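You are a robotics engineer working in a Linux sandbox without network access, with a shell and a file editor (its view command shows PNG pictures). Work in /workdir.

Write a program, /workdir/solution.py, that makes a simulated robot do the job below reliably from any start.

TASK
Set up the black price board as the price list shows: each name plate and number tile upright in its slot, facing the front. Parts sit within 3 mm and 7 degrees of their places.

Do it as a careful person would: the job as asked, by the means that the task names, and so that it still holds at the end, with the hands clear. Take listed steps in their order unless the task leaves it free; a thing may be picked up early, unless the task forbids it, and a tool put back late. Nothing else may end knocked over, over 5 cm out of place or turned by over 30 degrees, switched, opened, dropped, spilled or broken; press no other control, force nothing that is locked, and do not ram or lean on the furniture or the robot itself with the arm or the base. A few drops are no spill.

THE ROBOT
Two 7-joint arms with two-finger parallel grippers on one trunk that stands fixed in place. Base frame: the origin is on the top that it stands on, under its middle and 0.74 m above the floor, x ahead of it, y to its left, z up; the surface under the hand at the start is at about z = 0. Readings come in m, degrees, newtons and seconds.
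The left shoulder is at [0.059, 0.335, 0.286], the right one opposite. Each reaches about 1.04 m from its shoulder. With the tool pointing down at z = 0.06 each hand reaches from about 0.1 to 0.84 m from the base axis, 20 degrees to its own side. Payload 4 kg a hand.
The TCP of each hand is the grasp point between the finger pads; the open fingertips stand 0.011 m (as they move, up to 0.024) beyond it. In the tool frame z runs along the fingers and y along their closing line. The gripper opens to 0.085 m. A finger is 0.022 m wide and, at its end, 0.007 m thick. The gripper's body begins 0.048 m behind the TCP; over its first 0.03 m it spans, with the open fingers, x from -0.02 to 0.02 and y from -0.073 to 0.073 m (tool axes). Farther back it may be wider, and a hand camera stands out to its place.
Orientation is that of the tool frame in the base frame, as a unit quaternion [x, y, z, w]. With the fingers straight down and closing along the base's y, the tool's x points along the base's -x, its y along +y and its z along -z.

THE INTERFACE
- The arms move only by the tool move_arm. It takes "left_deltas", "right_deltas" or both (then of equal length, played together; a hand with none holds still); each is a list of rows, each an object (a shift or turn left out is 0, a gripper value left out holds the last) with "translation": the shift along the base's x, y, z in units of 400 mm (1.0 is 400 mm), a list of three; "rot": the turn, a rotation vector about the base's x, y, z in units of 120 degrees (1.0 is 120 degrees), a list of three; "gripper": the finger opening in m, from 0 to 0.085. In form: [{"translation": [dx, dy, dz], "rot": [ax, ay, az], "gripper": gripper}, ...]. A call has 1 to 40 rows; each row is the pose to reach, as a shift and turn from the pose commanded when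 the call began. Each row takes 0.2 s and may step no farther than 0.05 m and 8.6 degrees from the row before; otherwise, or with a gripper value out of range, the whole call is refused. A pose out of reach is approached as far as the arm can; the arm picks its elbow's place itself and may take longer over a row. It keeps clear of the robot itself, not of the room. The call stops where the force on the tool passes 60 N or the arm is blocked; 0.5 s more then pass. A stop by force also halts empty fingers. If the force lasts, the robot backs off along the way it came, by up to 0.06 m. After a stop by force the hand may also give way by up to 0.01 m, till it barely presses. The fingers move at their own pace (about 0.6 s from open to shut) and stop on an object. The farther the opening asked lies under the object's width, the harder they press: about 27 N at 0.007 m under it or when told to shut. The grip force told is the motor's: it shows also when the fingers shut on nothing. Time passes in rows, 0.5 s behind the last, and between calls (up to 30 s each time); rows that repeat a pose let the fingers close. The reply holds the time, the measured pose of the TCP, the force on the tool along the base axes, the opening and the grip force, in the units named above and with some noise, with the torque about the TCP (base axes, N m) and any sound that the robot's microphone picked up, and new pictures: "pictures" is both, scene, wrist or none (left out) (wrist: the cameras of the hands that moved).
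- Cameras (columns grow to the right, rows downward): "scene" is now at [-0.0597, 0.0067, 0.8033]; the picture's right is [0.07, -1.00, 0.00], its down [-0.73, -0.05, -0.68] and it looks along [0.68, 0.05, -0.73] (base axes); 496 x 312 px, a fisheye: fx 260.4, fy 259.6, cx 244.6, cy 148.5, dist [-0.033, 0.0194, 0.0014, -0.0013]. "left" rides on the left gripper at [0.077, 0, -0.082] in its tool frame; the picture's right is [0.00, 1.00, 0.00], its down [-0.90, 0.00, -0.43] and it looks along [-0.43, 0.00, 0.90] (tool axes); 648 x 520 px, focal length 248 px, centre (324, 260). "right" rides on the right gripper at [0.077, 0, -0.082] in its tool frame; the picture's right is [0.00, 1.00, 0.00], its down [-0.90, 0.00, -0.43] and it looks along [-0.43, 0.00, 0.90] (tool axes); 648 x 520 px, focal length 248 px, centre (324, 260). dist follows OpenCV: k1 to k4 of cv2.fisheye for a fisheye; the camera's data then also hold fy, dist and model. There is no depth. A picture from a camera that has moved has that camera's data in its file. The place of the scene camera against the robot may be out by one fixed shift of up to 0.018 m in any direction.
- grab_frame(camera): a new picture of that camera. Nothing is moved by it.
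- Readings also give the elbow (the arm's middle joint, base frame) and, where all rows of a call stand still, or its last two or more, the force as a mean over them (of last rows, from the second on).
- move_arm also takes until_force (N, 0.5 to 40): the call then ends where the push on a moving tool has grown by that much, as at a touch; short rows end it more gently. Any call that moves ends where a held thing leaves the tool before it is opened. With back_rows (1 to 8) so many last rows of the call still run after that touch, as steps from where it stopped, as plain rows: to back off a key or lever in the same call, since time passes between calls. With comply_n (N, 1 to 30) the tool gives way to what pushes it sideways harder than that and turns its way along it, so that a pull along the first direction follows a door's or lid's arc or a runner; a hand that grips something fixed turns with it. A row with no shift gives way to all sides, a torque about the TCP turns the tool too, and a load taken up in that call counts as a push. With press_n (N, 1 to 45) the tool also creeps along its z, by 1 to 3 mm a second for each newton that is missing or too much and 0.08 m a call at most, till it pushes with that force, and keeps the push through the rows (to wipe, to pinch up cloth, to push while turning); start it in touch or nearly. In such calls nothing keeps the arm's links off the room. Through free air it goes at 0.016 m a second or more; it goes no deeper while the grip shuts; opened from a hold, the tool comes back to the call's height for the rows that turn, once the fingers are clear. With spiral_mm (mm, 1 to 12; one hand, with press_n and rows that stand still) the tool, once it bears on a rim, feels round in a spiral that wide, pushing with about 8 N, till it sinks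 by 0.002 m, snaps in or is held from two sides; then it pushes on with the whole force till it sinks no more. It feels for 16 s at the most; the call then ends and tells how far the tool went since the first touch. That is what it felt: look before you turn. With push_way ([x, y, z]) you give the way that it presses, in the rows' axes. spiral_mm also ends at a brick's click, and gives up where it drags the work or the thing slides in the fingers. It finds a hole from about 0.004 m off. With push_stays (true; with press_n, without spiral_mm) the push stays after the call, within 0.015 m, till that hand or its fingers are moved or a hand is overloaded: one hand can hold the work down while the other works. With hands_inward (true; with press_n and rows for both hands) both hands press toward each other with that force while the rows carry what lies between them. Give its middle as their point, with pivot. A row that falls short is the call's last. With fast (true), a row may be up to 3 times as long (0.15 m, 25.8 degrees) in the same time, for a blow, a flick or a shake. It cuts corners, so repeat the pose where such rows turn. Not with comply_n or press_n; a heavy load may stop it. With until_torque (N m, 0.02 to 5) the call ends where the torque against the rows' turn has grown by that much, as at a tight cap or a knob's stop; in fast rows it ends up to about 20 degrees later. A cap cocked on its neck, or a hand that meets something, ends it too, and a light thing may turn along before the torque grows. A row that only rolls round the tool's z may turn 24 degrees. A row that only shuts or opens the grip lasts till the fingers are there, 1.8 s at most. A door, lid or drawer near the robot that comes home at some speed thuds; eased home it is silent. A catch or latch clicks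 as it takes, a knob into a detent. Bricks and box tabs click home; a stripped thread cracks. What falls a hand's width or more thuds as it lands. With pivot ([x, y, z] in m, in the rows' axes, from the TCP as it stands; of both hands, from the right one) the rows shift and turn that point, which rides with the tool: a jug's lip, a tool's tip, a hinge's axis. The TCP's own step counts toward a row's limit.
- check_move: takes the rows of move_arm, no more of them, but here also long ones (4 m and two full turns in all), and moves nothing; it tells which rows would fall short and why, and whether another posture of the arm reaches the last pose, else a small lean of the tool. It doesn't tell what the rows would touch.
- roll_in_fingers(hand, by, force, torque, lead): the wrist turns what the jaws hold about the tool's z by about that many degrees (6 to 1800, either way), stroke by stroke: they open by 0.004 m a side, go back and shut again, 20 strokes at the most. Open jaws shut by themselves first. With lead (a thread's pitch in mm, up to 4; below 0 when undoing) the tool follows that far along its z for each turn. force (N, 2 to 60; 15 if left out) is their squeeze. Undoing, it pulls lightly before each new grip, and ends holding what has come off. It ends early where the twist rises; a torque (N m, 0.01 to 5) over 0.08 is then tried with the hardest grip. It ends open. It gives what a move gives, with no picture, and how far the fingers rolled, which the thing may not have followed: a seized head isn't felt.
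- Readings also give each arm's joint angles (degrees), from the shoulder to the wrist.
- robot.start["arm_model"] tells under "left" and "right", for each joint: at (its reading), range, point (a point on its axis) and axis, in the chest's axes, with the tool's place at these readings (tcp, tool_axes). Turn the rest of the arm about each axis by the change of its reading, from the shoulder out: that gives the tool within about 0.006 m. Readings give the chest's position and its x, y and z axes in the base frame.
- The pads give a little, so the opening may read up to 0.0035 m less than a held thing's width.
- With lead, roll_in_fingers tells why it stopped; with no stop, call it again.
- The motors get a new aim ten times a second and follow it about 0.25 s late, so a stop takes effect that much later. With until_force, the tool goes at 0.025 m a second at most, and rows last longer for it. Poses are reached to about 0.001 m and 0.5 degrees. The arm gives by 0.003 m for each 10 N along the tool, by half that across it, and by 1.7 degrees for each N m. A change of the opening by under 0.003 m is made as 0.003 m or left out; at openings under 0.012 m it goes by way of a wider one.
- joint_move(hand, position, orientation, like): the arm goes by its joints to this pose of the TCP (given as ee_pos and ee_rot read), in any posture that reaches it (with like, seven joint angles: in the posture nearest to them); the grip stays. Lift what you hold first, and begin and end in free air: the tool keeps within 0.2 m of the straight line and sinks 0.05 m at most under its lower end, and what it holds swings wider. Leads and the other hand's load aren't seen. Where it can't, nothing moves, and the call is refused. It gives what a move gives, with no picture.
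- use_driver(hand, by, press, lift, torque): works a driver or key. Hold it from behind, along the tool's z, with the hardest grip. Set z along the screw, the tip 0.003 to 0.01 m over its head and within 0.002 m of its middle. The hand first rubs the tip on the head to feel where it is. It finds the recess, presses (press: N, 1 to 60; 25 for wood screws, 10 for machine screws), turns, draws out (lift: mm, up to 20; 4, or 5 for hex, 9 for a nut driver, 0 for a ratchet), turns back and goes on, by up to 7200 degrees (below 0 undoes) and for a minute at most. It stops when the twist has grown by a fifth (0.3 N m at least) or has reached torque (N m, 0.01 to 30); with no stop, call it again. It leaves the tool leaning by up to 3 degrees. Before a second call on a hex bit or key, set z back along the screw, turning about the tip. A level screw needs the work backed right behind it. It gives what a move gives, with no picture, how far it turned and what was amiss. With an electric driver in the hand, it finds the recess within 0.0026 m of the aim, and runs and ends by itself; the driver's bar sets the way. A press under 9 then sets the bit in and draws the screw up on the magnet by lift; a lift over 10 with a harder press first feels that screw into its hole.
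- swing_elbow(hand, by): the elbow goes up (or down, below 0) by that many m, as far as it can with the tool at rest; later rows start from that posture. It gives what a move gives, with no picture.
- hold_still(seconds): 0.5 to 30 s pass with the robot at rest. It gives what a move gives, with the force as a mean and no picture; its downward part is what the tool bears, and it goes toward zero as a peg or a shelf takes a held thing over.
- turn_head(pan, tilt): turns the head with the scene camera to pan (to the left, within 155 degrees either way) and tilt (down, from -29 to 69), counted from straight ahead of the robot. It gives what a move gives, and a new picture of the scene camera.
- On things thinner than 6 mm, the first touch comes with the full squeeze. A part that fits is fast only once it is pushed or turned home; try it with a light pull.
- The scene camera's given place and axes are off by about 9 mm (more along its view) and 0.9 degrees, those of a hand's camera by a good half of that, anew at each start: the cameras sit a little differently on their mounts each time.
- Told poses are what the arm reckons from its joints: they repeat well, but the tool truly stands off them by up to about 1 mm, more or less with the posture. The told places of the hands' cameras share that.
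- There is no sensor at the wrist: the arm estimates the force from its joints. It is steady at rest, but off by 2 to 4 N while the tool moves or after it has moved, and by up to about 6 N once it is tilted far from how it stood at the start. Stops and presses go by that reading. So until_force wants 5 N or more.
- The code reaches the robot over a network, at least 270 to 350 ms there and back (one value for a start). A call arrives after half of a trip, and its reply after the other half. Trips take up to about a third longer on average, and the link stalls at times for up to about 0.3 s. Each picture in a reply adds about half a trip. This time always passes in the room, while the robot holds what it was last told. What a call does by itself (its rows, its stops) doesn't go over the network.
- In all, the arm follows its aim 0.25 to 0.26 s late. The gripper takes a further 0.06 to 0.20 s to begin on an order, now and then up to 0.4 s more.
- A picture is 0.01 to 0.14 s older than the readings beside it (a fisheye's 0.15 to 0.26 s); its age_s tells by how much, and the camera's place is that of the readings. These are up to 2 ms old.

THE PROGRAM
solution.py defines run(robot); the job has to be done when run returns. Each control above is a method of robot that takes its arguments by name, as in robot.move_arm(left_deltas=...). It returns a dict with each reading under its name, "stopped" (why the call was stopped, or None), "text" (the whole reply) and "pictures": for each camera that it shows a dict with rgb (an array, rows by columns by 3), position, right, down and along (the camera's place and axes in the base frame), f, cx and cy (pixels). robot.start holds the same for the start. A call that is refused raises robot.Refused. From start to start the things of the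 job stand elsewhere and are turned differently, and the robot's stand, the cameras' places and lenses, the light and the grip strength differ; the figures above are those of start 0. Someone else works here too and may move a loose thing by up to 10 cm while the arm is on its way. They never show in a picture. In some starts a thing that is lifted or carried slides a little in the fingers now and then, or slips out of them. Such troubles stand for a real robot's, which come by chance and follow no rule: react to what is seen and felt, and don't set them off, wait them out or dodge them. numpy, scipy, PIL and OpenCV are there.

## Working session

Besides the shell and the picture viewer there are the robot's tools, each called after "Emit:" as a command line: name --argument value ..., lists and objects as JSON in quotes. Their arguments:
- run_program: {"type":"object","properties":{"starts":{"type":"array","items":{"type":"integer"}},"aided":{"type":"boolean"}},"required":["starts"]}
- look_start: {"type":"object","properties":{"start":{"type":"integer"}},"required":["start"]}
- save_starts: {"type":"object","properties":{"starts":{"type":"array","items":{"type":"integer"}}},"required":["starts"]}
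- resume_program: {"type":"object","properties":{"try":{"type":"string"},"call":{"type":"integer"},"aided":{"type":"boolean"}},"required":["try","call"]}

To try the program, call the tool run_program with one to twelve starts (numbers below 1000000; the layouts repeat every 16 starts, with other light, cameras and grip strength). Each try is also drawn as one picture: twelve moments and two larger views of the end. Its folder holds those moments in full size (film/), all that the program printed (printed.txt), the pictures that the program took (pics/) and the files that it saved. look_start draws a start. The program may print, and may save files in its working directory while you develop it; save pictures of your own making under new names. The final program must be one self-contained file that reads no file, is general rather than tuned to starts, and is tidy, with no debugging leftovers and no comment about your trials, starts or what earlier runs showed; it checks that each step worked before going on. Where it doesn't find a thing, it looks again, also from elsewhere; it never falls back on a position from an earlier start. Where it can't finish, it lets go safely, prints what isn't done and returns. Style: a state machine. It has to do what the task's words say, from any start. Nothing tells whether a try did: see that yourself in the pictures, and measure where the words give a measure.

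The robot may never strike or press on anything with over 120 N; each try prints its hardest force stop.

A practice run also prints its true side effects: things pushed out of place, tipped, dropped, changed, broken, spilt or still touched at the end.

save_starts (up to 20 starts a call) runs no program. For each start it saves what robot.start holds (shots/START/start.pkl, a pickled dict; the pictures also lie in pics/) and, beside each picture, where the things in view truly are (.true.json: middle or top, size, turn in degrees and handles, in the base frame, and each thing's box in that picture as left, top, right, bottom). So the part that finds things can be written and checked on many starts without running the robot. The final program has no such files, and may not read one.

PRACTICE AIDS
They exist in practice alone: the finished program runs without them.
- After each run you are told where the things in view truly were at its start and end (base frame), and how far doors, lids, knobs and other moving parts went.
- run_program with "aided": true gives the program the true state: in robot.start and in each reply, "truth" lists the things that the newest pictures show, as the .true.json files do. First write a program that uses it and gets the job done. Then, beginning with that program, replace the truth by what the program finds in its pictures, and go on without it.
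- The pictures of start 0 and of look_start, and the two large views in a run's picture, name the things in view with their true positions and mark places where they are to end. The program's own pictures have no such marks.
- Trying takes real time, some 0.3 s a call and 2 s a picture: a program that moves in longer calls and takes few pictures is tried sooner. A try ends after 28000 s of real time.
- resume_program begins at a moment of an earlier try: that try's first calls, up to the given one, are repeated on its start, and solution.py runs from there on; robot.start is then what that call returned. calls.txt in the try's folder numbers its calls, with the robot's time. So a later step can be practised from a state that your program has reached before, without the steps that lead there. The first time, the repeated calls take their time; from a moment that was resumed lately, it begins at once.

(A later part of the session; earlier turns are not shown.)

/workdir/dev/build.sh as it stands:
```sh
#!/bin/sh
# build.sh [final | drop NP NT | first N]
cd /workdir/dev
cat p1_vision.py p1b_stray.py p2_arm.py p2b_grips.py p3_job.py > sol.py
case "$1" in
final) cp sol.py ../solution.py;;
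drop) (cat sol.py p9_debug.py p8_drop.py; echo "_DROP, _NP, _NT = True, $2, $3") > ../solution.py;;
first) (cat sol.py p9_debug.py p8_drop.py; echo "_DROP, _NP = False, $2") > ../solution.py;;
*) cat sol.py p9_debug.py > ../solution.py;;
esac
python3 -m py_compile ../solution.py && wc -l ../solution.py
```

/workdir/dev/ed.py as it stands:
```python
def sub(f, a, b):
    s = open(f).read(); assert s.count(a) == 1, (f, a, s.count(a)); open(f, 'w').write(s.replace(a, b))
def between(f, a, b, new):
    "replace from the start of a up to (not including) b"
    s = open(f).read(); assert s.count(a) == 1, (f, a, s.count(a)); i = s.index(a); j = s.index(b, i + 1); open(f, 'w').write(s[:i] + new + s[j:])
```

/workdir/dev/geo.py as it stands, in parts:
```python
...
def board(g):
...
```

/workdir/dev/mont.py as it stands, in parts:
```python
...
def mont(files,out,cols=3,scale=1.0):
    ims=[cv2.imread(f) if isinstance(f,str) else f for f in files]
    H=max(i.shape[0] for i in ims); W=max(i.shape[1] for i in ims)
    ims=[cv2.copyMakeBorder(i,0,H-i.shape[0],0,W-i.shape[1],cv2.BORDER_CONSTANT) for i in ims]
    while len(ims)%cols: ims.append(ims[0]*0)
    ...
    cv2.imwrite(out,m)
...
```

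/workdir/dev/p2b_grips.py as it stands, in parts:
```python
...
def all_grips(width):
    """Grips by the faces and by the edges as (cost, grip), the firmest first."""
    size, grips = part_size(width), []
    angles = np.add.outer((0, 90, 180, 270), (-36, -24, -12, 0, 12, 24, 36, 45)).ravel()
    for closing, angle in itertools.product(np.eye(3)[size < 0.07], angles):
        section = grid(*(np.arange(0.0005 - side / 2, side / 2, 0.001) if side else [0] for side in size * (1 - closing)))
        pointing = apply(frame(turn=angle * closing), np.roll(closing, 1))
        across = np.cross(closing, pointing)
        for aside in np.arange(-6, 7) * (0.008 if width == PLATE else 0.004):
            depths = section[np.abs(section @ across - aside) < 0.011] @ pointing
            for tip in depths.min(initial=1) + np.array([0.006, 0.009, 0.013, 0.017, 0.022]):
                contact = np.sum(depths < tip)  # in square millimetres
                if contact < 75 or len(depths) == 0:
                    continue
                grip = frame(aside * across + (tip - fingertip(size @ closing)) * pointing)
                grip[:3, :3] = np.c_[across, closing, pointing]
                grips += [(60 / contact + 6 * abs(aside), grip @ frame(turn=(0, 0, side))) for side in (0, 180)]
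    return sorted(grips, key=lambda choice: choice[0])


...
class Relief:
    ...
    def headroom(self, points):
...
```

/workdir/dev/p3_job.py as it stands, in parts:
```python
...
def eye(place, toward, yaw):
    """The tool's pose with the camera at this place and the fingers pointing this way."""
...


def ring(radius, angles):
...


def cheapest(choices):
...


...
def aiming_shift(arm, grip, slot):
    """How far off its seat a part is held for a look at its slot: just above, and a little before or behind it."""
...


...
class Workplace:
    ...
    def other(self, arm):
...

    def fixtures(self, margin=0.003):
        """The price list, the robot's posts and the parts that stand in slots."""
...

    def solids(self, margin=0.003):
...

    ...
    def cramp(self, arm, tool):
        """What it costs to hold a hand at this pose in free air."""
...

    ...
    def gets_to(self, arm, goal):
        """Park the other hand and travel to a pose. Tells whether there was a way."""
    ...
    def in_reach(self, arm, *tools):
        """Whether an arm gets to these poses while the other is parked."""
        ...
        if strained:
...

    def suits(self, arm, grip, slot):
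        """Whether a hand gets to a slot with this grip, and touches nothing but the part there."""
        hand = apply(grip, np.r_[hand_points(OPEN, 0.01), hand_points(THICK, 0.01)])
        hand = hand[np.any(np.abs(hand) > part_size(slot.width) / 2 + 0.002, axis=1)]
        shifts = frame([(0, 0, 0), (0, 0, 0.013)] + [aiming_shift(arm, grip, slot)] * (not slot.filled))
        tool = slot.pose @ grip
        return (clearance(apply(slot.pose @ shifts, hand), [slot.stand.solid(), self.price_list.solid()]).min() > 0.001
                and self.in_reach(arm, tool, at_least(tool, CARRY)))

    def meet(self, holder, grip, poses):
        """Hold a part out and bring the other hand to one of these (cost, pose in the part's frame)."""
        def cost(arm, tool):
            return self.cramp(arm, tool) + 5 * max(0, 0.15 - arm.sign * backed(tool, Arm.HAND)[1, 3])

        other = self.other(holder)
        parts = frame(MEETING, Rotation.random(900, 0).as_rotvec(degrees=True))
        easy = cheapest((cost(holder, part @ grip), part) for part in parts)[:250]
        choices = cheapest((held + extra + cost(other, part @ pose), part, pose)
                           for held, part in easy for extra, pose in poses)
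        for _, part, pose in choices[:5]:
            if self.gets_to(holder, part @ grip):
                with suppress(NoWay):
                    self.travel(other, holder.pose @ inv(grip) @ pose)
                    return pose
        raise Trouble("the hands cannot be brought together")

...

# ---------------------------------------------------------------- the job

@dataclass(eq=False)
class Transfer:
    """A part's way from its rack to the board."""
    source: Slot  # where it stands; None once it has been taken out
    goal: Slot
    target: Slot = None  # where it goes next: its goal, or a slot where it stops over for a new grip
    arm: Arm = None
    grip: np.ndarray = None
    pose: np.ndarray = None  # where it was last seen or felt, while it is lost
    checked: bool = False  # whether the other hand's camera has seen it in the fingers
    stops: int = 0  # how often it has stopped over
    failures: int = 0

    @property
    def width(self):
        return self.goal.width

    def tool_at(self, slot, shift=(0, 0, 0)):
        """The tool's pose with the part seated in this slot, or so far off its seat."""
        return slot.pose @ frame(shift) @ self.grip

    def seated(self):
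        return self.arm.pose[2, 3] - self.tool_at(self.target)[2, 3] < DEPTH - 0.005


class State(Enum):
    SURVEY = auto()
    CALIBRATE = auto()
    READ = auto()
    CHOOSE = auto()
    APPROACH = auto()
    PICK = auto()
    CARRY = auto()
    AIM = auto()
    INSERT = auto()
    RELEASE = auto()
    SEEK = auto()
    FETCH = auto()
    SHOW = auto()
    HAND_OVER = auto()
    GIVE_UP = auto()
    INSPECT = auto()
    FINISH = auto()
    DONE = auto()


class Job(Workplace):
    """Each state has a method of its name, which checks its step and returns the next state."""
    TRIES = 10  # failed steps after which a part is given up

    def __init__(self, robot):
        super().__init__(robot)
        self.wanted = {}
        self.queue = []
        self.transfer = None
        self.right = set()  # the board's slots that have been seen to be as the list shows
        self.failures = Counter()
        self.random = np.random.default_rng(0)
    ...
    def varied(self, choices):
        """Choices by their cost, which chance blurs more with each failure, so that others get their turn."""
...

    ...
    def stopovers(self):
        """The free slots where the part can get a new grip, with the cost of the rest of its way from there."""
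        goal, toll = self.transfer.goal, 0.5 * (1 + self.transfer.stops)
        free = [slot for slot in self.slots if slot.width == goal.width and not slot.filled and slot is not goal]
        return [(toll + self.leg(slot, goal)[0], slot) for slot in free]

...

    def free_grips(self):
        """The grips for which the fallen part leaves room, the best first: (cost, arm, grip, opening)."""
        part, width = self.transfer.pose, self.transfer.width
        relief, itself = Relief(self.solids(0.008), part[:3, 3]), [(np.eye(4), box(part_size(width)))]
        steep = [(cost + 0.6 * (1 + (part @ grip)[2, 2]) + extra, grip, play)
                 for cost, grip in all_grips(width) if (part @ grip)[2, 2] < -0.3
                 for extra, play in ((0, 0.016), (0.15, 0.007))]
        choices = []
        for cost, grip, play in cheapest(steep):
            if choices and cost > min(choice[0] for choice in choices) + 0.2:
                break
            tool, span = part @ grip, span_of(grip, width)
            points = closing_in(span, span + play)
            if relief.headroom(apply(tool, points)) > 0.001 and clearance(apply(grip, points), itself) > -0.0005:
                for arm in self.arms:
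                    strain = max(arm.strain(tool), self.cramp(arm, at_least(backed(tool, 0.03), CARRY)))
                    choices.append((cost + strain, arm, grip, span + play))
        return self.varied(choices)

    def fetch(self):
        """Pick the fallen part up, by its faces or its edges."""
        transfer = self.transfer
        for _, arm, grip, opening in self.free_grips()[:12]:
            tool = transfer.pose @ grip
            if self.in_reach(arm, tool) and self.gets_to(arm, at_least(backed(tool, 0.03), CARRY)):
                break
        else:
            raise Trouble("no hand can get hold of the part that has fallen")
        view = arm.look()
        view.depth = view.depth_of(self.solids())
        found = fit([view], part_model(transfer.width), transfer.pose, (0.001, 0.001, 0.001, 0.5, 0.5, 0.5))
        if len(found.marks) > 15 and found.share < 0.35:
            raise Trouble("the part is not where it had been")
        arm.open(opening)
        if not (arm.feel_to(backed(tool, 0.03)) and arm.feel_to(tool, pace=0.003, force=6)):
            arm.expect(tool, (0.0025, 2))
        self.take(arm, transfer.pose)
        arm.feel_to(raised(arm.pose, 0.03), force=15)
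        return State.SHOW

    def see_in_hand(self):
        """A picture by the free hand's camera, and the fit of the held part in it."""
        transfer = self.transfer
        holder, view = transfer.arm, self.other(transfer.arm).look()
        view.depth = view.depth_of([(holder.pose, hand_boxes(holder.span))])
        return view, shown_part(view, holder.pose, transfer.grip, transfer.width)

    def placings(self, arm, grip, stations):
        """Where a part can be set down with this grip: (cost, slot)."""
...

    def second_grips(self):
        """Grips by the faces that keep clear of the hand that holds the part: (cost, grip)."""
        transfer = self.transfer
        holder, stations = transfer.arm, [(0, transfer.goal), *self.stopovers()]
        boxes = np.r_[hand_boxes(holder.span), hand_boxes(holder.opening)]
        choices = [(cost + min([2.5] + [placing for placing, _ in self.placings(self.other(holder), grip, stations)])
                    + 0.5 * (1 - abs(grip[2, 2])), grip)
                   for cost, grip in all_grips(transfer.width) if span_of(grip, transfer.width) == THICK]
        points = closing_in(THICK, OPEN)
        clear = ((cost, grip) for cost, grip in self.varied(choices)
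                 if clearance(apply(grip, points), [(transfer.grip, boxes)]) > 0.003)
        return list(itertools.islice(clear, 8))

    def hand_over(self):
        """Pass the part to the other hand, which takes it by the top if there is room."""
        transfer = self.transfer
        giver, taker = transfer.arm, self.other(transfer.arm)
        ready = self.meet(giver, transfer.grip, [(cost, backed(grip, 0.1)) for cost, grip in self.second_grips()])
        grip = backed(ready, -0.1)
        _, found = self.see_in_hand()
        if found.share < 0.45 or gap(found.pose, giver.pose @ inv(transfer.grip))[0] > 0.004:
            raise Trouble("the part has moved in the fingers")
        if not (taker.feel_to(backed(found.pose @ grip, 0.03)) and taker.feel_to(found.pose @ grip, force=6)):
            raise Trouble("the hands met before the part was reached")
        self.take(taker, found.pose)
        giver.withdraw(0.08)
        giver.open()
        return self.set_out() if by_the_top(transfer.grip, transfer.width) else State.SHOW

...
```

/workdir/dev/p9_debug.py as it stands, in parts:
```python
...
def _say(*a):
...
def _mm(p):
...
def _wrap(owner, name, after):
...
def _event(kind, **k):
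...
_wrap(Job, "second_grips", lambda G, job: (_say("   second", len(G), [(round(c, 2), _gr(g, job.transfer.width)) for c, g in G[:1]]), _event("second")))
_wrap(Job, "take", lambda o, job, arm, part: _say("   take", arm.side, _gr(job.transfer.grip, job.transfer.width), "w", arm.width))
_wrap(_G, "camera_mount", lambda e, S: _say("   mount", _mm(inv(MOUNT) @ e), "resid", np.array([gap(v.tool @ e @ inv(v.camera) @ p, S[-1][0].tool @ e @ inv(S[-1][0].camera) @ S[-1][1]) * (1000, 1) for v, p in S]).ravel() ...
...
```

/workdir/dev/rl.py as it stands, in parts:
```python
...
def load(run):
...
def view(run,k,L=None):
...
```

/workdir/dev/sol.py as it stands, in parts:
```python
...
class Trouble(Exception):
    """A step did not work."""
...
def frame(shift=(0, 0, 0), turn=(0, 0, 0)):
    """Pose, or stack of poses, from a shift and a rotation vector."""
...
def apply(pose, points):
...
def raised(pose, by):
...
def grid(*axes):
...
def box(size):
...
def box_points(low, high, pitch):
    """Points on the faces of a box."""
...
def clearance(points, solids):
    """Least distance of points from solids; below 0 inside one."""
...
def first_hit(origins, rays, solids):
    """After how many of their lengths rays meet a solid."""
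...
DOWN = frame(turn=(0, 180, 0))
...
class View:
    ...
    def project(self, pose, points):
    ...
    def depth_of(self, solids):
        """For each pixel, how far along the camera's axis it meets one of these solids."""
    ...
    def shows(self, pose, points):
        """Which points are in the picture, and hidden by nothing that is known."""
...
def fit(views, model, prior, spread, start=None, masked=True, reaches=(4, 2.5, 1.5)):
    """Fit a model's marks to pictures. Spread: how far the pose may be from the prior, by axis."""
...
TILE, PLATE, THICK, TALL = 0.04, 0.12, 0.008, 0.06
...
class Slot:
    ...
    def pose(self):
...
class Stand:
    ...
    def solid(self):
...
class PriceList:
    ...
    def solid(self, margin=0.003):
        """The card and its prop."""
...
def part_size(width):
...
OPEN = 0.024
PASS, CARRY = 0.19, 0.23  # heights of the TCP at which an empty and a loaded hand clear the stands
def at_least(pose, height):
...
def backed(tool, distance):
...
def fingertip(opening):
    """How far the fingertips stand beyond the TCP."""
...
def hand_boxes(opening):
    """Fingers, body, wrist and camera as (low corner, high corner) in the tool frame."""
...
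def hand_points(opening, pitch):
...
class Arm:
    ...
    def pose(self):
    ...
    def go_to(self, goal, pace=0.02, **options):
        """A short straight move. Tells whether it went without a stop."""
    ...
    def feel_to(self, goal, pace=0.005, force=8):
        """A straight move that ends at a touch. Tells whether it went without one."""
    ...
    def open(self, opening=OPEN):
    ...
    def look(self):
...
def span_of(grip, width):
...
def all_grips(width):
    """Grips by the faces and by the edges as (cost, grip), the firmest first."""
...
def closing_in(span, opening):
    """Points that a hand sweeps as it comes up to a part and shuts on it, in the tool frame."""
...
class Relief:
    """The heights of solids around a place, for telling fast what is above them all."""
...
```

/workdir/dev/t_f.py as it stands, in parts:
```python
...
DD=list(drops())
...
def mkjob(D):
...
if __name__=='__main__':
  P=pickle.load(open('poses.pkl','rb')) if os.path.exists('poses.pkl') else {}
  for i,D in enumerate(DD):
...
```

View /workdir/dev/m.png

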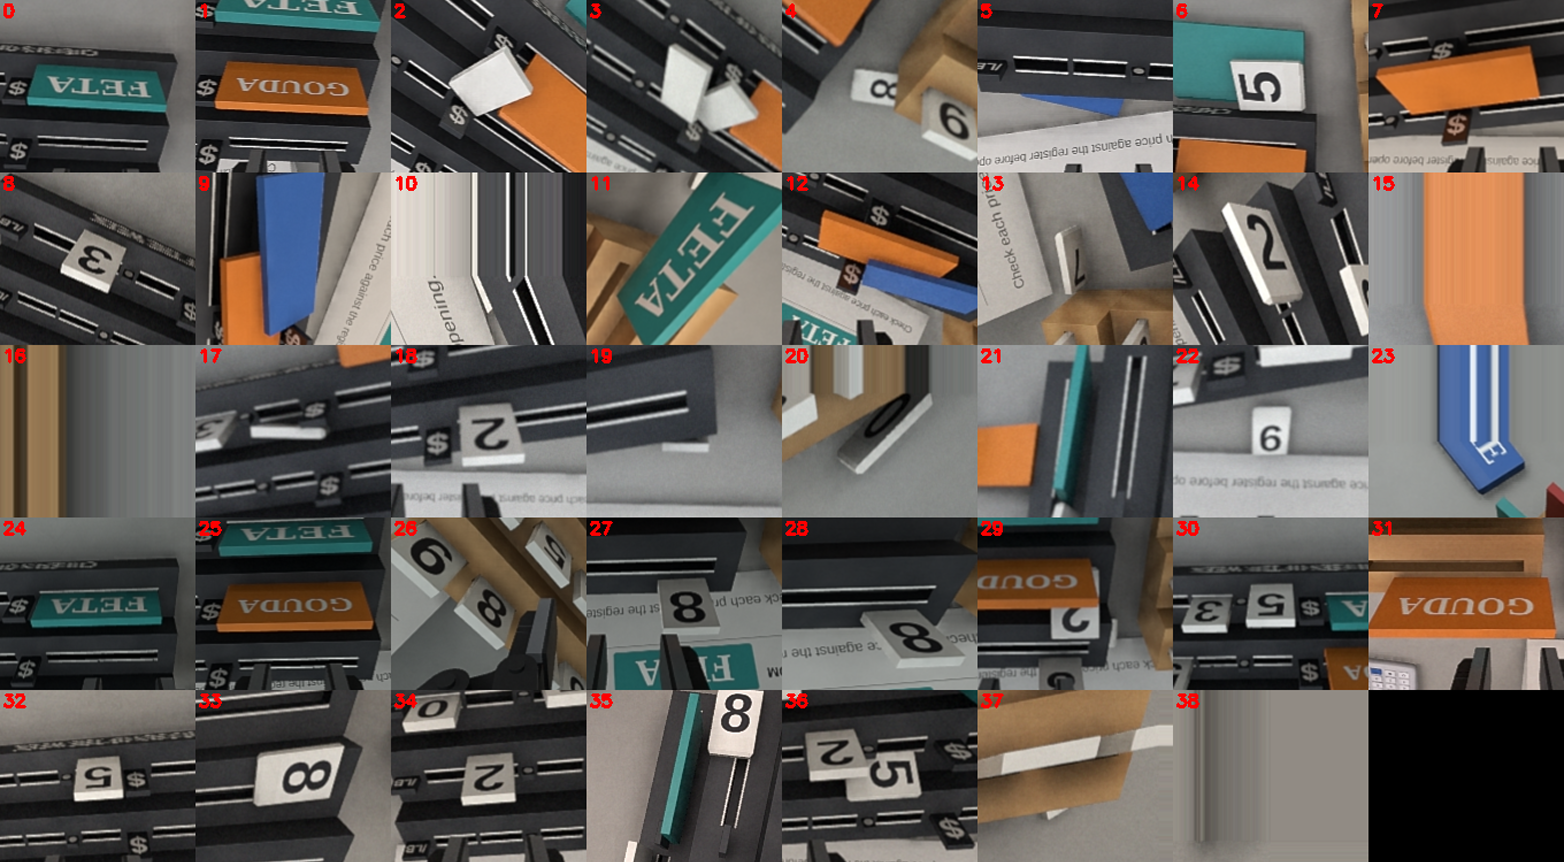

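```bash
cd /workdir/dev; cat > x6.py <<'E'
from t_f import *
P=pickle.load(open('poses.pkl','rb'))
ims=[]
for i in (5,7,9,10,26,36,37):
    D=DD[i]; job=mkjob(D); part=P[i]; w=D['width']
    relief=Relief(job.solids(0.008),part[:3,3]); itself=[(np.eye(4), box(part_size(w)))]
    R_=[]
    for cost,g in all_grips(w):
        if (part@g)[2,2]>-.3: continue
        span=span_of(g,w); pts=closing_in(span,span+.007)
        if clearance(apply(g,pts),itself)<-.0005: continue
        q=apply(part@g,pts); rows,cols=((q[:,:2]-relief.corner)/relief.PITCH+.5).astype(int).clip(0,len(relief.heights)-1).T
        h=q[:,2]-relief.heights[rows,cols]; k=h.argmin()
        R_.append((h[k],cost,g,span,pts[k],(h<0).sum()))
    R_.sort(key=lambda r:r[5])
    print(i,D['name'],mm(inv(job.board.pose)@part), len(R_))
    for h,c,g,span,p,n in R_[:400:80]:
        q=apply(part@g,closing_in(span,span+.007))
        print('    head %.1f n<0 %d cost %.2f span %.3f lean %.0f pt'%(h*1000,n,c,span,np.degrees(np.arccos(-(part@g)[2,2]))),p*1000,'clear',[round(1000*clearance(q,[s])) for s in job.solids(0.003)[:2]+job.solids()[-3:]], round(1000*clearance(q,job.fixtures()[4:])))
    # the best picture
    best=max((view(D['run'],k)[0] for k in D['ks']),key=lambda v:(v.shows(part,box_points(*box(part_size(w))[0],.01))&(first_hit(apply(part,box_points(*box(part_size(w))[0],.01))+(0,0,.01),v.camera[:3,3]-apply(part,box_points(*box(part_size(w))[0],.01)),job.solids())>1)).mean())
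    u=best.project(part,np.zeros((1,3)))[0]; im=cv2.getRectSubPix(best.rgb[...,::-1].astype(np.uint8),(260,220),tuple(map(float,u))); cv2.putText(im,str(i),(2,14),0,.5,(0,0,255),2); ims.append(im)
mont(ims,'m.png',4,1.5)
E
python3 x6.py
```

```text
5 brie [106.08 129.79   3.75  13.03 123.73 117.63] 1054
    head -61.4 n<0 442 cost 0.83 span 0.060 lean 12 pt [-13.   -47.    -1.53] clear [-1, -6, -19, 271, 71] 159
    head -61.6 n<0 574 cost 0.53 span 0.060 lean 3 pt [  0.   -50.5   -3.35] clear [-4, -12, -19, 254, 93] 176
    head -69.0 n<0 664 cost 0.56 span 0.060 lean 24 pt [-13.   -47.    -1.53] clear [-7, -6, -28, 288, 45] 141
    head -71.5 n<0 736 cost 0.48 span 0.060 lean 3 pt [ 6.5  47.   -1.53] clear [-12, -13, -25, 283, 34] 156
    head -80.5 n<0 820 cost 0.84 span 0.060 lean 12 pt [-11.   -37.    18.47] clear [0, 19, -29, 321, 8] 119
7 gouda [ -33.86   19.47   93.71    2.21 -139.87 -110.56] 1054
    head -0.9 n<0 1 cost 0.80 span 0.060 lean 18 pt [11.   37.   18.47] clear [83, 145, -1, 90, 281] 90
    head -11.2 n<0 8 cost 0.78 span 0.060 lean 18 pt [-18.    36.4  -14.53] clear [82, 139, -2, 138, 256] 138
    head -7.7 n<0 14 cost 0.60 span 0.060 lean 28 pt [ 11.   -37.    18.47] clear [76, 122, -8, 222, 115] 116
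    head -42.7 n<0 22 cost 0.57 span 0.060 lean 18 pt [11.   40.5  16.65] clear [76, 126, -8, 179, 193] 179
    head -15.1 n<0 30 cost 0.41 span 0.060 lean 55 pt [ 92.5  25.  -75. ] clear [63, 142, -8, 29, 275] 29
9 brie [ -91.76   45.72   94.8    13.04 -135.32 -106.38] 1054
    head 0.1 n<0 0 cost 0.80 span 0.060 lean 18 pt [11.   37.   18.47] clear [84, 136, 0, 65, 335] 65
    head -2.2 n<0 3 cost 0.67 span 0.060 lean 19 pt [ 11.   -30.    18.47] clear [80, 104, -2, 148, 191] 148
    head -4.0 n<0 4 cost 0.67 span 0.060 lean 47 pt [-11.    37.    18.47] clear [80, 99, -3, 129, 185] 137
    head -2.8 n<0 6 cost 0.53 span 0.060 lean 18 pt [11.   37.   18.47] clear [81, 135, -3, 65, 333] 65
    head -3.2 n<0 8 cost 0.38 span 0.060 lean 19 pt [ 11.   -37.    18.47] clear [80, 119, -3, 104, 237] 108
10 zero [178.37 141.24   4.22  71.97  67.9   66.49] 2032
    head -0.5 n<0 2 cost 0.75 span 0.060 lean 12 pt [-45.   -39.29 -78.  ] clear [1, 6, 0, 312, 11] 61
    head -21.2 n<0 139 cost 0.47 span 0.060 lean 12 pt [-45.    -7.86 -93.86] clear [-11, 1, -7, 313, 5] 33
    head -49.3 n<0 271 cost 0.83 span 0.060 lean 12 pt [-11.   -37.    18.47] clear [-2, -11, -12, 312, 11] 51
    head -60.3 n<0 444 cost 0.86 span 0.060 lean 24 pt [ 77.5   -3.57 -75.  ] clear [-5, -12, -28, 312, 7] 33
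    head -58.2 n<0 700 cost 0.34 span 0.060 lean 36 pt [-37.5   0.  -78. ] clear [-7, 0, -27, 315, 1] 15
26 zero [-338.48  119.9     3.14   82.11  -44.1   -44.09] 2032
    head -186.6 n<0 198 cost 0.57 span 0.060 lean 66 pt [-20. -73. -45.] clear [-4, -9, 141, 17, 535] 63
    head -62.7 n<0 570 cost 0.50 span 0.040 lean 0 pt [  6.5  -37.     2.12] clear [1, 2, 89, -20, 483] -4
    head -67.7 n<0 716 cost 0.49 span 0.040 lean 12 pt [-20.    65.32 -45.  ] clear [-1, -10, 99, -22, 480] -4
    head -149.9 n<0 828 cost 0.33 span 0.060 lean 45 pt [ 20.   73.  -81.6] clear [-9, -21, 124, -1, 518] 43
    head -78.7 n<0 909 cost 0.41 span 0.040 lean 0 pt [ 13.   -37.     2.12] clear [-15, -5, 85, -28, 480] -3
36 five [  37.95   19.86   70.65  100.57  -42.19 -100.27] 2976
    head -6.3 n<0 4 cost 0.82 span 0.060 lean 21 pt [13.   47.   -1.53] clear [61, 134, -4, 207, 115] 55
    head -21.6 n<0 16 cost 0.75 span 0.060 lean 57 pt [ 0.   47.   -1.53] clear [30, 158, -3, 200, 104] 10
    head -15.4 n<0 20 cost 0.88 span 0.040 lean 46 pt [-11.    30.5   21.08] clear [48, 146, -7, 281, 35] 9
    head -17.7 n<0 25 cost 0.50 span 0.040 lean 45 pt [11.   30.5  21.08] clear [49, 151, -6, 226, 87] 50
    head -17.7 n<0 29 cost 0.53 span 0.040 lean 45 pt [-3.67 30.5  21.08] clear [49, 148, -6, 246, 68] 35
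37 four [-440.34  135.96    1.57   62.98  -84.06  -76.25] 2032
    head -0.8 n<0 2 cost 0.66 span 0.040 lean 16 pt [-11.   -27.    22.12] clear [-1, 210, 197, 7, 604] 11
    head -68.1 n<0 12 cost 0.74 span 0.040 lean 49 pt [11.   27.   22.12] clear [-2, 220, 233, -1, 643] 29
    head -2.2 n<0 18 cost 0.79 span 0.040 lean 70 pt [-11.   -27.    22.12] clear [-2, 252, 268, 30, 678] 54
    head -9.5 n<0 25 cost 0.56 span 0.060 lean 56 pt [-11.    37.    18.47] clear [-9, 162, 199, 8, 607] 64
    head -11.5 n<0 34 cost 0.86 span 0.060 lean 47 pt [-11.    37.    18.47] clear [-12, 165, 199, 13, 608] 52
```

View /workdir/dev/m.png

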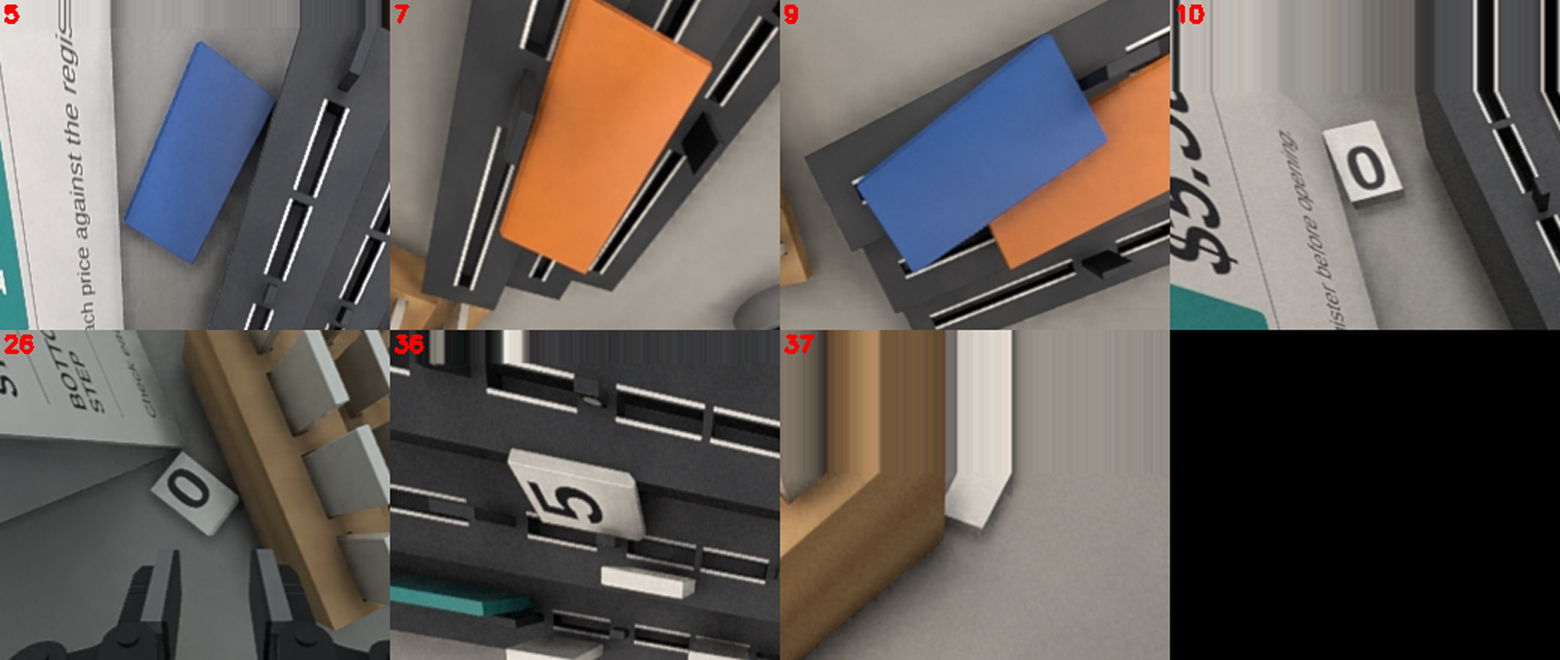

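```bash
cd /workdir/dev; python3 - <<'E'
from ed import *
f='p3_job.py'
between(f,'    def suits(self, arm, grip, slot):','    def meet(','''    def has_room(self, arm, grip, slot):
        """Whether a hand at a slot with this grip touches nothing but the part there."""
        hand = apply(grip, np.r_[hand_points(OPEN, 0.01), hand_points(THICK, 0.01)])
        hand = hand[np.any(np.abs(hand) > part_size(slot.width) / 2 + 0.002, axis=1)]
        shifts = frame([(0, 0, 0), (0, 0, 0.013)] + [aiming_shift(arm, grip, slot)] * (not slot.filled))
        return clearance(apply(slot.pose @ shifts, hand), [slot.stand.solid(), self.price_list.solid()]).min() > 0.001

    def suits(self, arm, grip, slot):
        tool = slot.pose @ grip
        return self.has_room(arm, grip, slot) and self.in_reach(arm, tool, at_least(tool, CARRY))

''')
between(f,'    def free_grips(self):','        view = arm.look()\n        view.depth = view.depth_of(self.solids())\n        found = fit([view], part_model','''    def free_grips(self):
        """The grips for which the fallen part leaves room, the best first: (cost, arm, grip, opening)."""
        part, width = self.transfer.pose, self.transfer.width
        relief, itself = Relief(self.solids(0.008), part[:3, 3]), [(np.eye(4), box(part_size(width)))]
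        steep = [(cost + 0.6 * (1 + (part @ grip)[2, 2]) + extra, grip, play)
                 for cost, grip in all_grips(width) if (part @ grip)[2, 2] < -0.3
                 for extra, play in ((0, 0.016), (0.15, 0.007))]
        choices = []
        for cost, grip, play in cheapest(steep):
            if choices and cost > min(choice[0] for choice in choices) + 0.2:
                break
            tool, span = part @ grip, span_of(grip, width)
            points = closing_in(span, span + play)
            squeeze = max(0, 0.001 - relief.headroom(apply(tool, points)))
            if squeeze < 0.003 and clearance(apply(grip, points), itself) > -0.0005:
                for arm in self.arms:
                    strain = max(arm.strain(tool), self.cramp(arm, at_least(backed(tool, 0.03), CARRY)))
                    choices.append((cost + strain + 200 * squeeze, arm, grip, span + play))
        return self.varied(choices)

    def fetch(self):
        """Pick the fallen part up, by its faces or its edges."""
        transfer = self.transfer
        for _, arm, grip, opening in self.free_grips()[:12]:
            tool = transfer.pose @ grip
            if self.in_reach(arm, tool) and self.gets_to(arm, at_least(backed(tool, 0.03), CARRY)):
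                break
        else:
            return State.DRAG
''')
sub(f,'''    def see_in_hand(self):''','''    def drags(self):
        """Ways to slide the fallen part into the open, the best first: (cost, arm, tool on its top, shift)."""
        part, width = self.transfer.pose, self.transfer.width
        points = apply(part, box_points(*box(part_size(width))[0], 0.01))
        tops = [apply(part, (x * width, 0, z * TALL)) for x, z in grid((0, -0.2, 0.2), (0, -0.2, 0.2))]
        rim = tops[0] + np.c_[ring(width / 2 + 0.05, range(0, 360, 20)), np.full(18, 0.003)]
        solids, ways = self.solids()[1:], []
        for direction in np.c_[ring(1, range(0, 360, 15)), np.zeros(24)]:
            shifts = np.outer(np.arange(0.01, 0.2, 0.01), direction)
            free = clearance(points + shifts[:, None], solids) > min(0.002, clearance(points, solids)) - 0.003
            for shift in shifts[np.cumprod(free) > 0][2::2]:
                hemmed = np.mean(clearance((rim + shift)[:, None], solids) < 0.01)
                ways.append((2 * hemmed + 2 * norm(shift), shift))
        relief, hand, choices = Relief(self.solids(0.008), tops[0]), hand_points(0, 0.008), []
        for (cost, shift), top in itertools.product(self.varied(ways)[:12], tops):
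            top = top + (0, 0, 0.1 - first_hit(top + (0, 0, 0.1), np.array([0, 0, -1.0]), [(part, box(part_size(width)))]))
            for lean, yaw in grid((0, 15, -15), range(0, 360, 30)):
                tool = backed(frame(top, (0, 0, yaw)) @ frame(turn=(0, lean, 0)) @ DOWN, fingertip(0))
                ends = frame(np.outer(np.linspace(0, 1, 6), shift)) @ tool
                if all(relief.headroom(apply(end, hand)) > 0.002 for end in ends):
                    choices += [(cost + 10 * norm(top - tops[0]) + abs(lean) / 100 + max(map(arm.strain, ends)),
                                 arm, tool, shift) for arm in self.arms]
        return self.varied(choices)

    def drag(self):
        """Where no hand gets round the fallen part, put the fingertips on it and slide it away."""
        for _, arm, tool, shift in self.drags()[:12]:
            if self.in_reach(arm, tool, frame(shift) @ tool) and self.gets_to(arm, at_least(tool, CARRY)):
                break
        else:
            raise Trouble("no hand gets at the part that has fallen")
        arm.open(0)
        if arm.feel_to(raised(tool, 0.02)) and not arm.feel_to(raised(tool, -0.01), pace=0.003, force=6):
            arm.go_to(frame(shift) @ arm.pose, pace=0.006, press_n=7, push_way=[0, 0, -1])
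            self.transfer.pose = frame(shift) @ self.transfer.pose
        raise Trouble("the part that has fallen lay where no hand could take it")

    def see_in_hand(self):''')
sub(f,'''    FETCH = auto()
''','''    FETCH = auto()
    DRAG = auto()
''')
between(f,'    def second_grips(self):','    def hand_over(self):','''    def second_grips(self):
        """Grips by the faces that keep clear of the hand that holds the part: (cost, grip)."""
        transfer = self.transfer
        giver, taker, stations = transfer.arm, self.other(transfer.arm), [(0, transfer.goal), *self.stopovers()]
        hand, points = [(transfer.grip, np.r_[hand_boxes(giver.span), hand_boxes(giver.opening)])], closing_in(THICK, OPEN)
        choices = [(cost + placing + 0.5 * (1 - abs(grip[2, 2])), grip, slot)
                   for cost, grip in all_grips(transfer.width) if span_of(grip, transfer.width) == THICK
                   for placing, slot in cheapest(self.placings(taker, grip, stations))[:1] + [(2.5, None)]]
        clear = ((cost, grip) for cost, grip, slot in self.varied(choices)
                 if all(clearance(apply(grip, some), hand) > 0.003 for some in (points[::29], points))
                 and (slot is None or self.has_room(taker, grip, slot)))
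        return list(itertools.islice(clear, 8))

''')
sub(f,'''        giver, taker = transfer.arm, self.other(transfer.arm)
        ready =''','''        giver, taker = transfer.arm, self.other(transfer.arm)
        transfer.stops += 1
        if transfer.stops > self.TRIES:
            raise Trouble("no grip has been found that suits the slot")
        ready =''')
sub(f,'stops: int = 0  # how often it has stopped over','stops: int = 0  # how often it has stopped over or changed hands')
sub('p2b_grips.py','''                grips += [(60 / contact + 6 * abs(aside), grip @ frame(turn=(0, 0, side))) for side in (0, 180)]''','''                cost = 60 / contact + 6 * abs(aside) + 0.3 * (width == TILE and closing[2])
                grips += [(cost, grip @ frame(turn=(0, 0, side))) for side in (0, 180)]''')
sub('p2b_grips.py','''    """Grips by the faces and by the edges as (cost, grip), the firmest first."""''','''    """Grips by the faces and by the edges as (cost, grip). A good one is firm and leaves room at the part's top."""''')
E
./build.sh; time python3 t_f.py | grep -v "top True$"; cat > x7.py <<'E'
from t_f import *
P=pickle.load(open('poses.pkl','rb'))
for i in (5,7,9,10,26,36,37,4,22):
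    D=DD[i]; job=mkjob(D); job.transfer.pose=part=P[i]; t0=time.time(); G=job.drags(); print(i,len(G),'%.1fs'%(time.time()-t0))
    if G:
        c,arm,tool,shift=G[0]; print('   %.2f'%c,arm.side,mm(tool),apply(inv(part),apply(tool,(0,0,.024)))*1000,shift*1000, 'board dir',shift@job.board.pose[:3,:3]*1000)
        job.transfer.pose=frame(shift)@part; F=job.free_grips(); print('    then',len(F),F and F[0][0])
E
python3 x7.py
```

```text
1882 ../solution.py
2 three tilt 79 n=222 0.9s cost 0.40 left span 0.04 open 0.056 lean 13 top False | 0.43 True [ 2.  0. 10.] | 0.38 True [-2.  0. 10.] 2.2s
3 no pose
4 eight tilt 90 n=32 0.9s cost 0.67 right span 0.04 open 0.056 lean 10 top False | 0.12 True [-0.  0.  7.] | 0.12 True [-0.  0.  7.] 2.5s
5 brie tilt 90 n=0 0.8s
6 five tilt 90 n=264 1.1s cost 0.64 right span 0.06 open 0.076 lean 2 top False | 2.91 False [-8.  0. -1.] | 2.91 False [-8.  0. -1.] 6.0s
7 gouda tilt 77 n=120 1.0s cost 1.05 right span 0.06 open 0.076 lean 14 top False | 0.72 True [-16.   0.   7.] | 0.22 True [16.  0.  7.] 1.7s
9 brie tilt 77 n=272 1.0s cost 0.76 right span 0.06 open 0.076 lean 14 top False | 0.36 True [40.  0.  7.] | 0.36 True [40.  0.  7.] 2.0s
10 zero tilt 90 n=12 1.6s cost 2.07 right span 0.06 open 0.076 lean 12 top False | 2.76 False [  8.   0. -11.] | 2.76 False [ -8.   0. -11.] 3.7s
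12 no pose
13 seven tilt 90 n=246 0.4s cost 0.12 left span 0.008 open 0.024 lean 1 top False | 0.36 True [ 0.  0. 19.] | 0.30 True [ 1.  0. 15.] 2.8s
14 two tilt 90 n=400 0.6s cost 0.15 left span 0.008 open 0.024 lean 12 top False | 0.30 True [ 1.  0. 15.] | 0.30 True [ 1.  0. 15.] 3.1s
15 gouda tilt 90 n=332 0.5s cost 0.33 left span 0.06 open 0.076 lean 13 top False | 0.53 True [27.  0. 10.] | 0.32 True [-32.   0.   7.] 1.8s
16 brie tilt 94 n=440 1.3s cost 1.69 left span 0.06 open 0.076 lean 4 top False | 0.46 True [19.  0. 10.] | 0.32 True [-32.   0.   7.] 2.0s
17 no pose
19 five tilt 0 n=72 0.7s cost 0.41 left span 0.04 open 0.056 lean 24 top False | 2.62 False [ 0.  0. -7.] | 0.23 True [-2.  0. 10.] 2.5s
20 zero tilt 90 n=218 0.8s cost 0.44 left span 0.008 open 0.015 lean 13 top False | 0.23 True [-2.  0. 10.] | 2.62 False [ 0.  0. -7.] 2.9s
22 nine tilt 90 n=106 1.0s cost 0.67 left span 0.04 open 0.056 lean 2 top False | 0.23 True [-2.  0. 10.] | 0.23 True [-2.  0. 10.] 2.9s
23 brie tilt 90 n=558 1.2s cost 0.64 right span 0.06 open 0.076 lean 11 top False | 0.73 True [34.  0. 18.] | 0.38 True [27.  0. 10.] 1.8s
26 zero tilt 90 n=0 1.6s
28 no pose
29 no pose
33 eight tilt 90 n=168 1.5s cost 0.91 right span 0.04 open 0.047 lean 3 top False | 0.18 True [-0.  0.  7.] | 0.18 True [-0.  0.  7.] 2.5s
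36 five tilt 90 n=0 2.3s
37 four tilt 90 n=50 1.5s cost 0.98 left span 0.04 open 0.056 lean 4 top False | 0.12 True [-0.  0.  7.] | 0.12 True [-0.  0.  7.] 2.9s
38 no pose
5 1102 1.9s
   1.20 right [ 423.27 -280.07   31.56 -173.87   46.59    0.  ] [-0.03  3.73 -0.18] [  -0. -190.    0.] board dir [189.61  12.21  -0.39]
    then 72 1.0204243811767824
7 4576 4.5s
   0.10 left [330.71 -73.09 121.41 -46.59 173.87   0.  ] [ 0.02  3.74 -0.9 ] [15.   25.98  0.  ] board dir [-23.55  18.59   0.1 ]
    then 312 0.9210517531699958
9 5968 5.3s
   0.10 left [348.34 -12.   122.32 -46.59 173.87   0.  ] [ 0.03  3.74 -0.92] [-30.   0.   0.] board dir [ -4.32 -29.69  -0.1 ]
    then 260 0.777591711340397
10 0 0.9s
26 32 0.9s
   0.41 left [ 418.67  399.42   31.73 -180.      0.      0.  ] [-8.    3.73 12.  ] [ 65.   112.58   0.  ] board dir [-110.79   68.01    0.  ]
    then 332 0.45454545454545453
36 1264 1.7s
   0.28 right [ 337.09   94.93   95.01 -173.87   46.59    0.  ] [ 4.25  3.81 -0.01] [-106.25   28.47    0.  ] board dir [ -37.94 -103.25    0.22]
    then 486 0.3698721775943355
37 1674 2.0s
   0.14 left [415.38 582.35  30.59 173.87  46.59  -0.  ] [ 0.1   3.73 -0.27] [48.3  12.94  0.  ] board dir [-8.53 49.27 -0.13]
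    then 248 0.692219014698491
4 1424 1.9s
   0.14 left [ 341.79   74.72   32.37 -173.87   46.59    0.  ] [-0.13  3.73 -0.12] [48.3  12.94  0.  ] board dir [-16.02  47.37   0.04]
    then 204 0.4846341011428895
22 1814 2.3s
   0.74 left [430.46   0.67  31.57 -46.59 173.87   0.  ] [0.05 3.73 0.14] [-65.   112.58   0.  ] board dir [-122.1   -44.64    0.02]
    then 208 0.5253935369115509
real	1m15.986s
user	1m14.513s
sys	0m0.168s
```

```bash
cd /workdir/dev; python3 - <<'E'
from ed import *
f='p3_job.py'
sub(f,'''        arm.open(0)
        if arm.feel_to(raised(tool, 0.02)) and not arm.feel_to(raised(tool, -0.01), pace=0.003, force=6):
            arm.go_to(frame(shift) @ arm.pose, pace=0.006, press_n=7, push_way=[0, 0, -1])
            self.transfer.pose = frame(shift) @ self.transfer.pose
        raise Trouble("the part that has fallen lay where no hand could take it")
''','''        arm.open(0)
        if not arm.feel_to(raised(tool, 0.02)) or arm.feel_to(raised(tool, -0.01), pace=0.003, force=6):
            raise Trouble("the part was not felt where it had been seen")
        arm.go_to(frame(shift) @ arm.pose, pace=0.006, press_n=8, push_way=[0, 0, -1])
        self.transfer.pose = frame(shift) @ self.transfer.pose
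        return State.SEEK
''')
sub(f,'''        for _, arm, tool, shift in self.drags()[:12]:''','''        self.transfer.count_detour()
        for _, arm, tool, shift in self.drags()[:12]:''')
sub(f,'''        transfer.stops += 1
        if transfer.stops > self.TRIES:
            raise Trouble("no grip has been found that suits the slot")
''','''        transfer.count_detour()
''')
sub(f,'    stops: int = 0  # how often it has stopped over or changed hands\n','    detours: int = 0\n')
sub(f,'''    def seated(self):''','''    def count_detour(self):
        self.detours += 1
        if self.detours > TRIES:
            raise Trouble("the part gets no nearer to its slot")

    def seated(self):''')
sub(f,'0.5 * (1 + self.transfer.stops)','0.5 * (1 + self.transfer.detours)')
sub(f,'''        else:
            transfer.stops += 1
''','''        else:
            transfer.count_detour()
''')
sub(f,'''    TRIES = 10  # failed steps after which a part is given up
''','')
sub(f,'self.TRIES','TRIES')
sub(f,'''# ---------------------------------------------------------------- the job

''','''# ---------------------------------------------------------------- the job

TRIES = 10  # failed steps after which a part is given up


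''')
open('p8_drop.py','a').write('''_fetch, _dragged = Job.fetch, []
def _drag_fetch(job):
    t = job.transfer
    if _DROP and t not in _dragged and t.pose[2, 3] < 0.007:
        _dragged.append(t); return State.DRAG
    return _fetch(job)
Job.fetch = _drag_fetch
''')
sub('p9_debug.py','''_wrap(Job, "take",''','''_wrap(Job, "drags", lambda G, job: (_say("   drags", len(G), [(round(c, 2), a.side, _mm(t), s * 1000) for c, a, t, s in G[:1]]), _event("drags")))
_wrap(Job, "take",''')
E
./build.sh drop 2 2
```

```text
1926 ../solution.py
```

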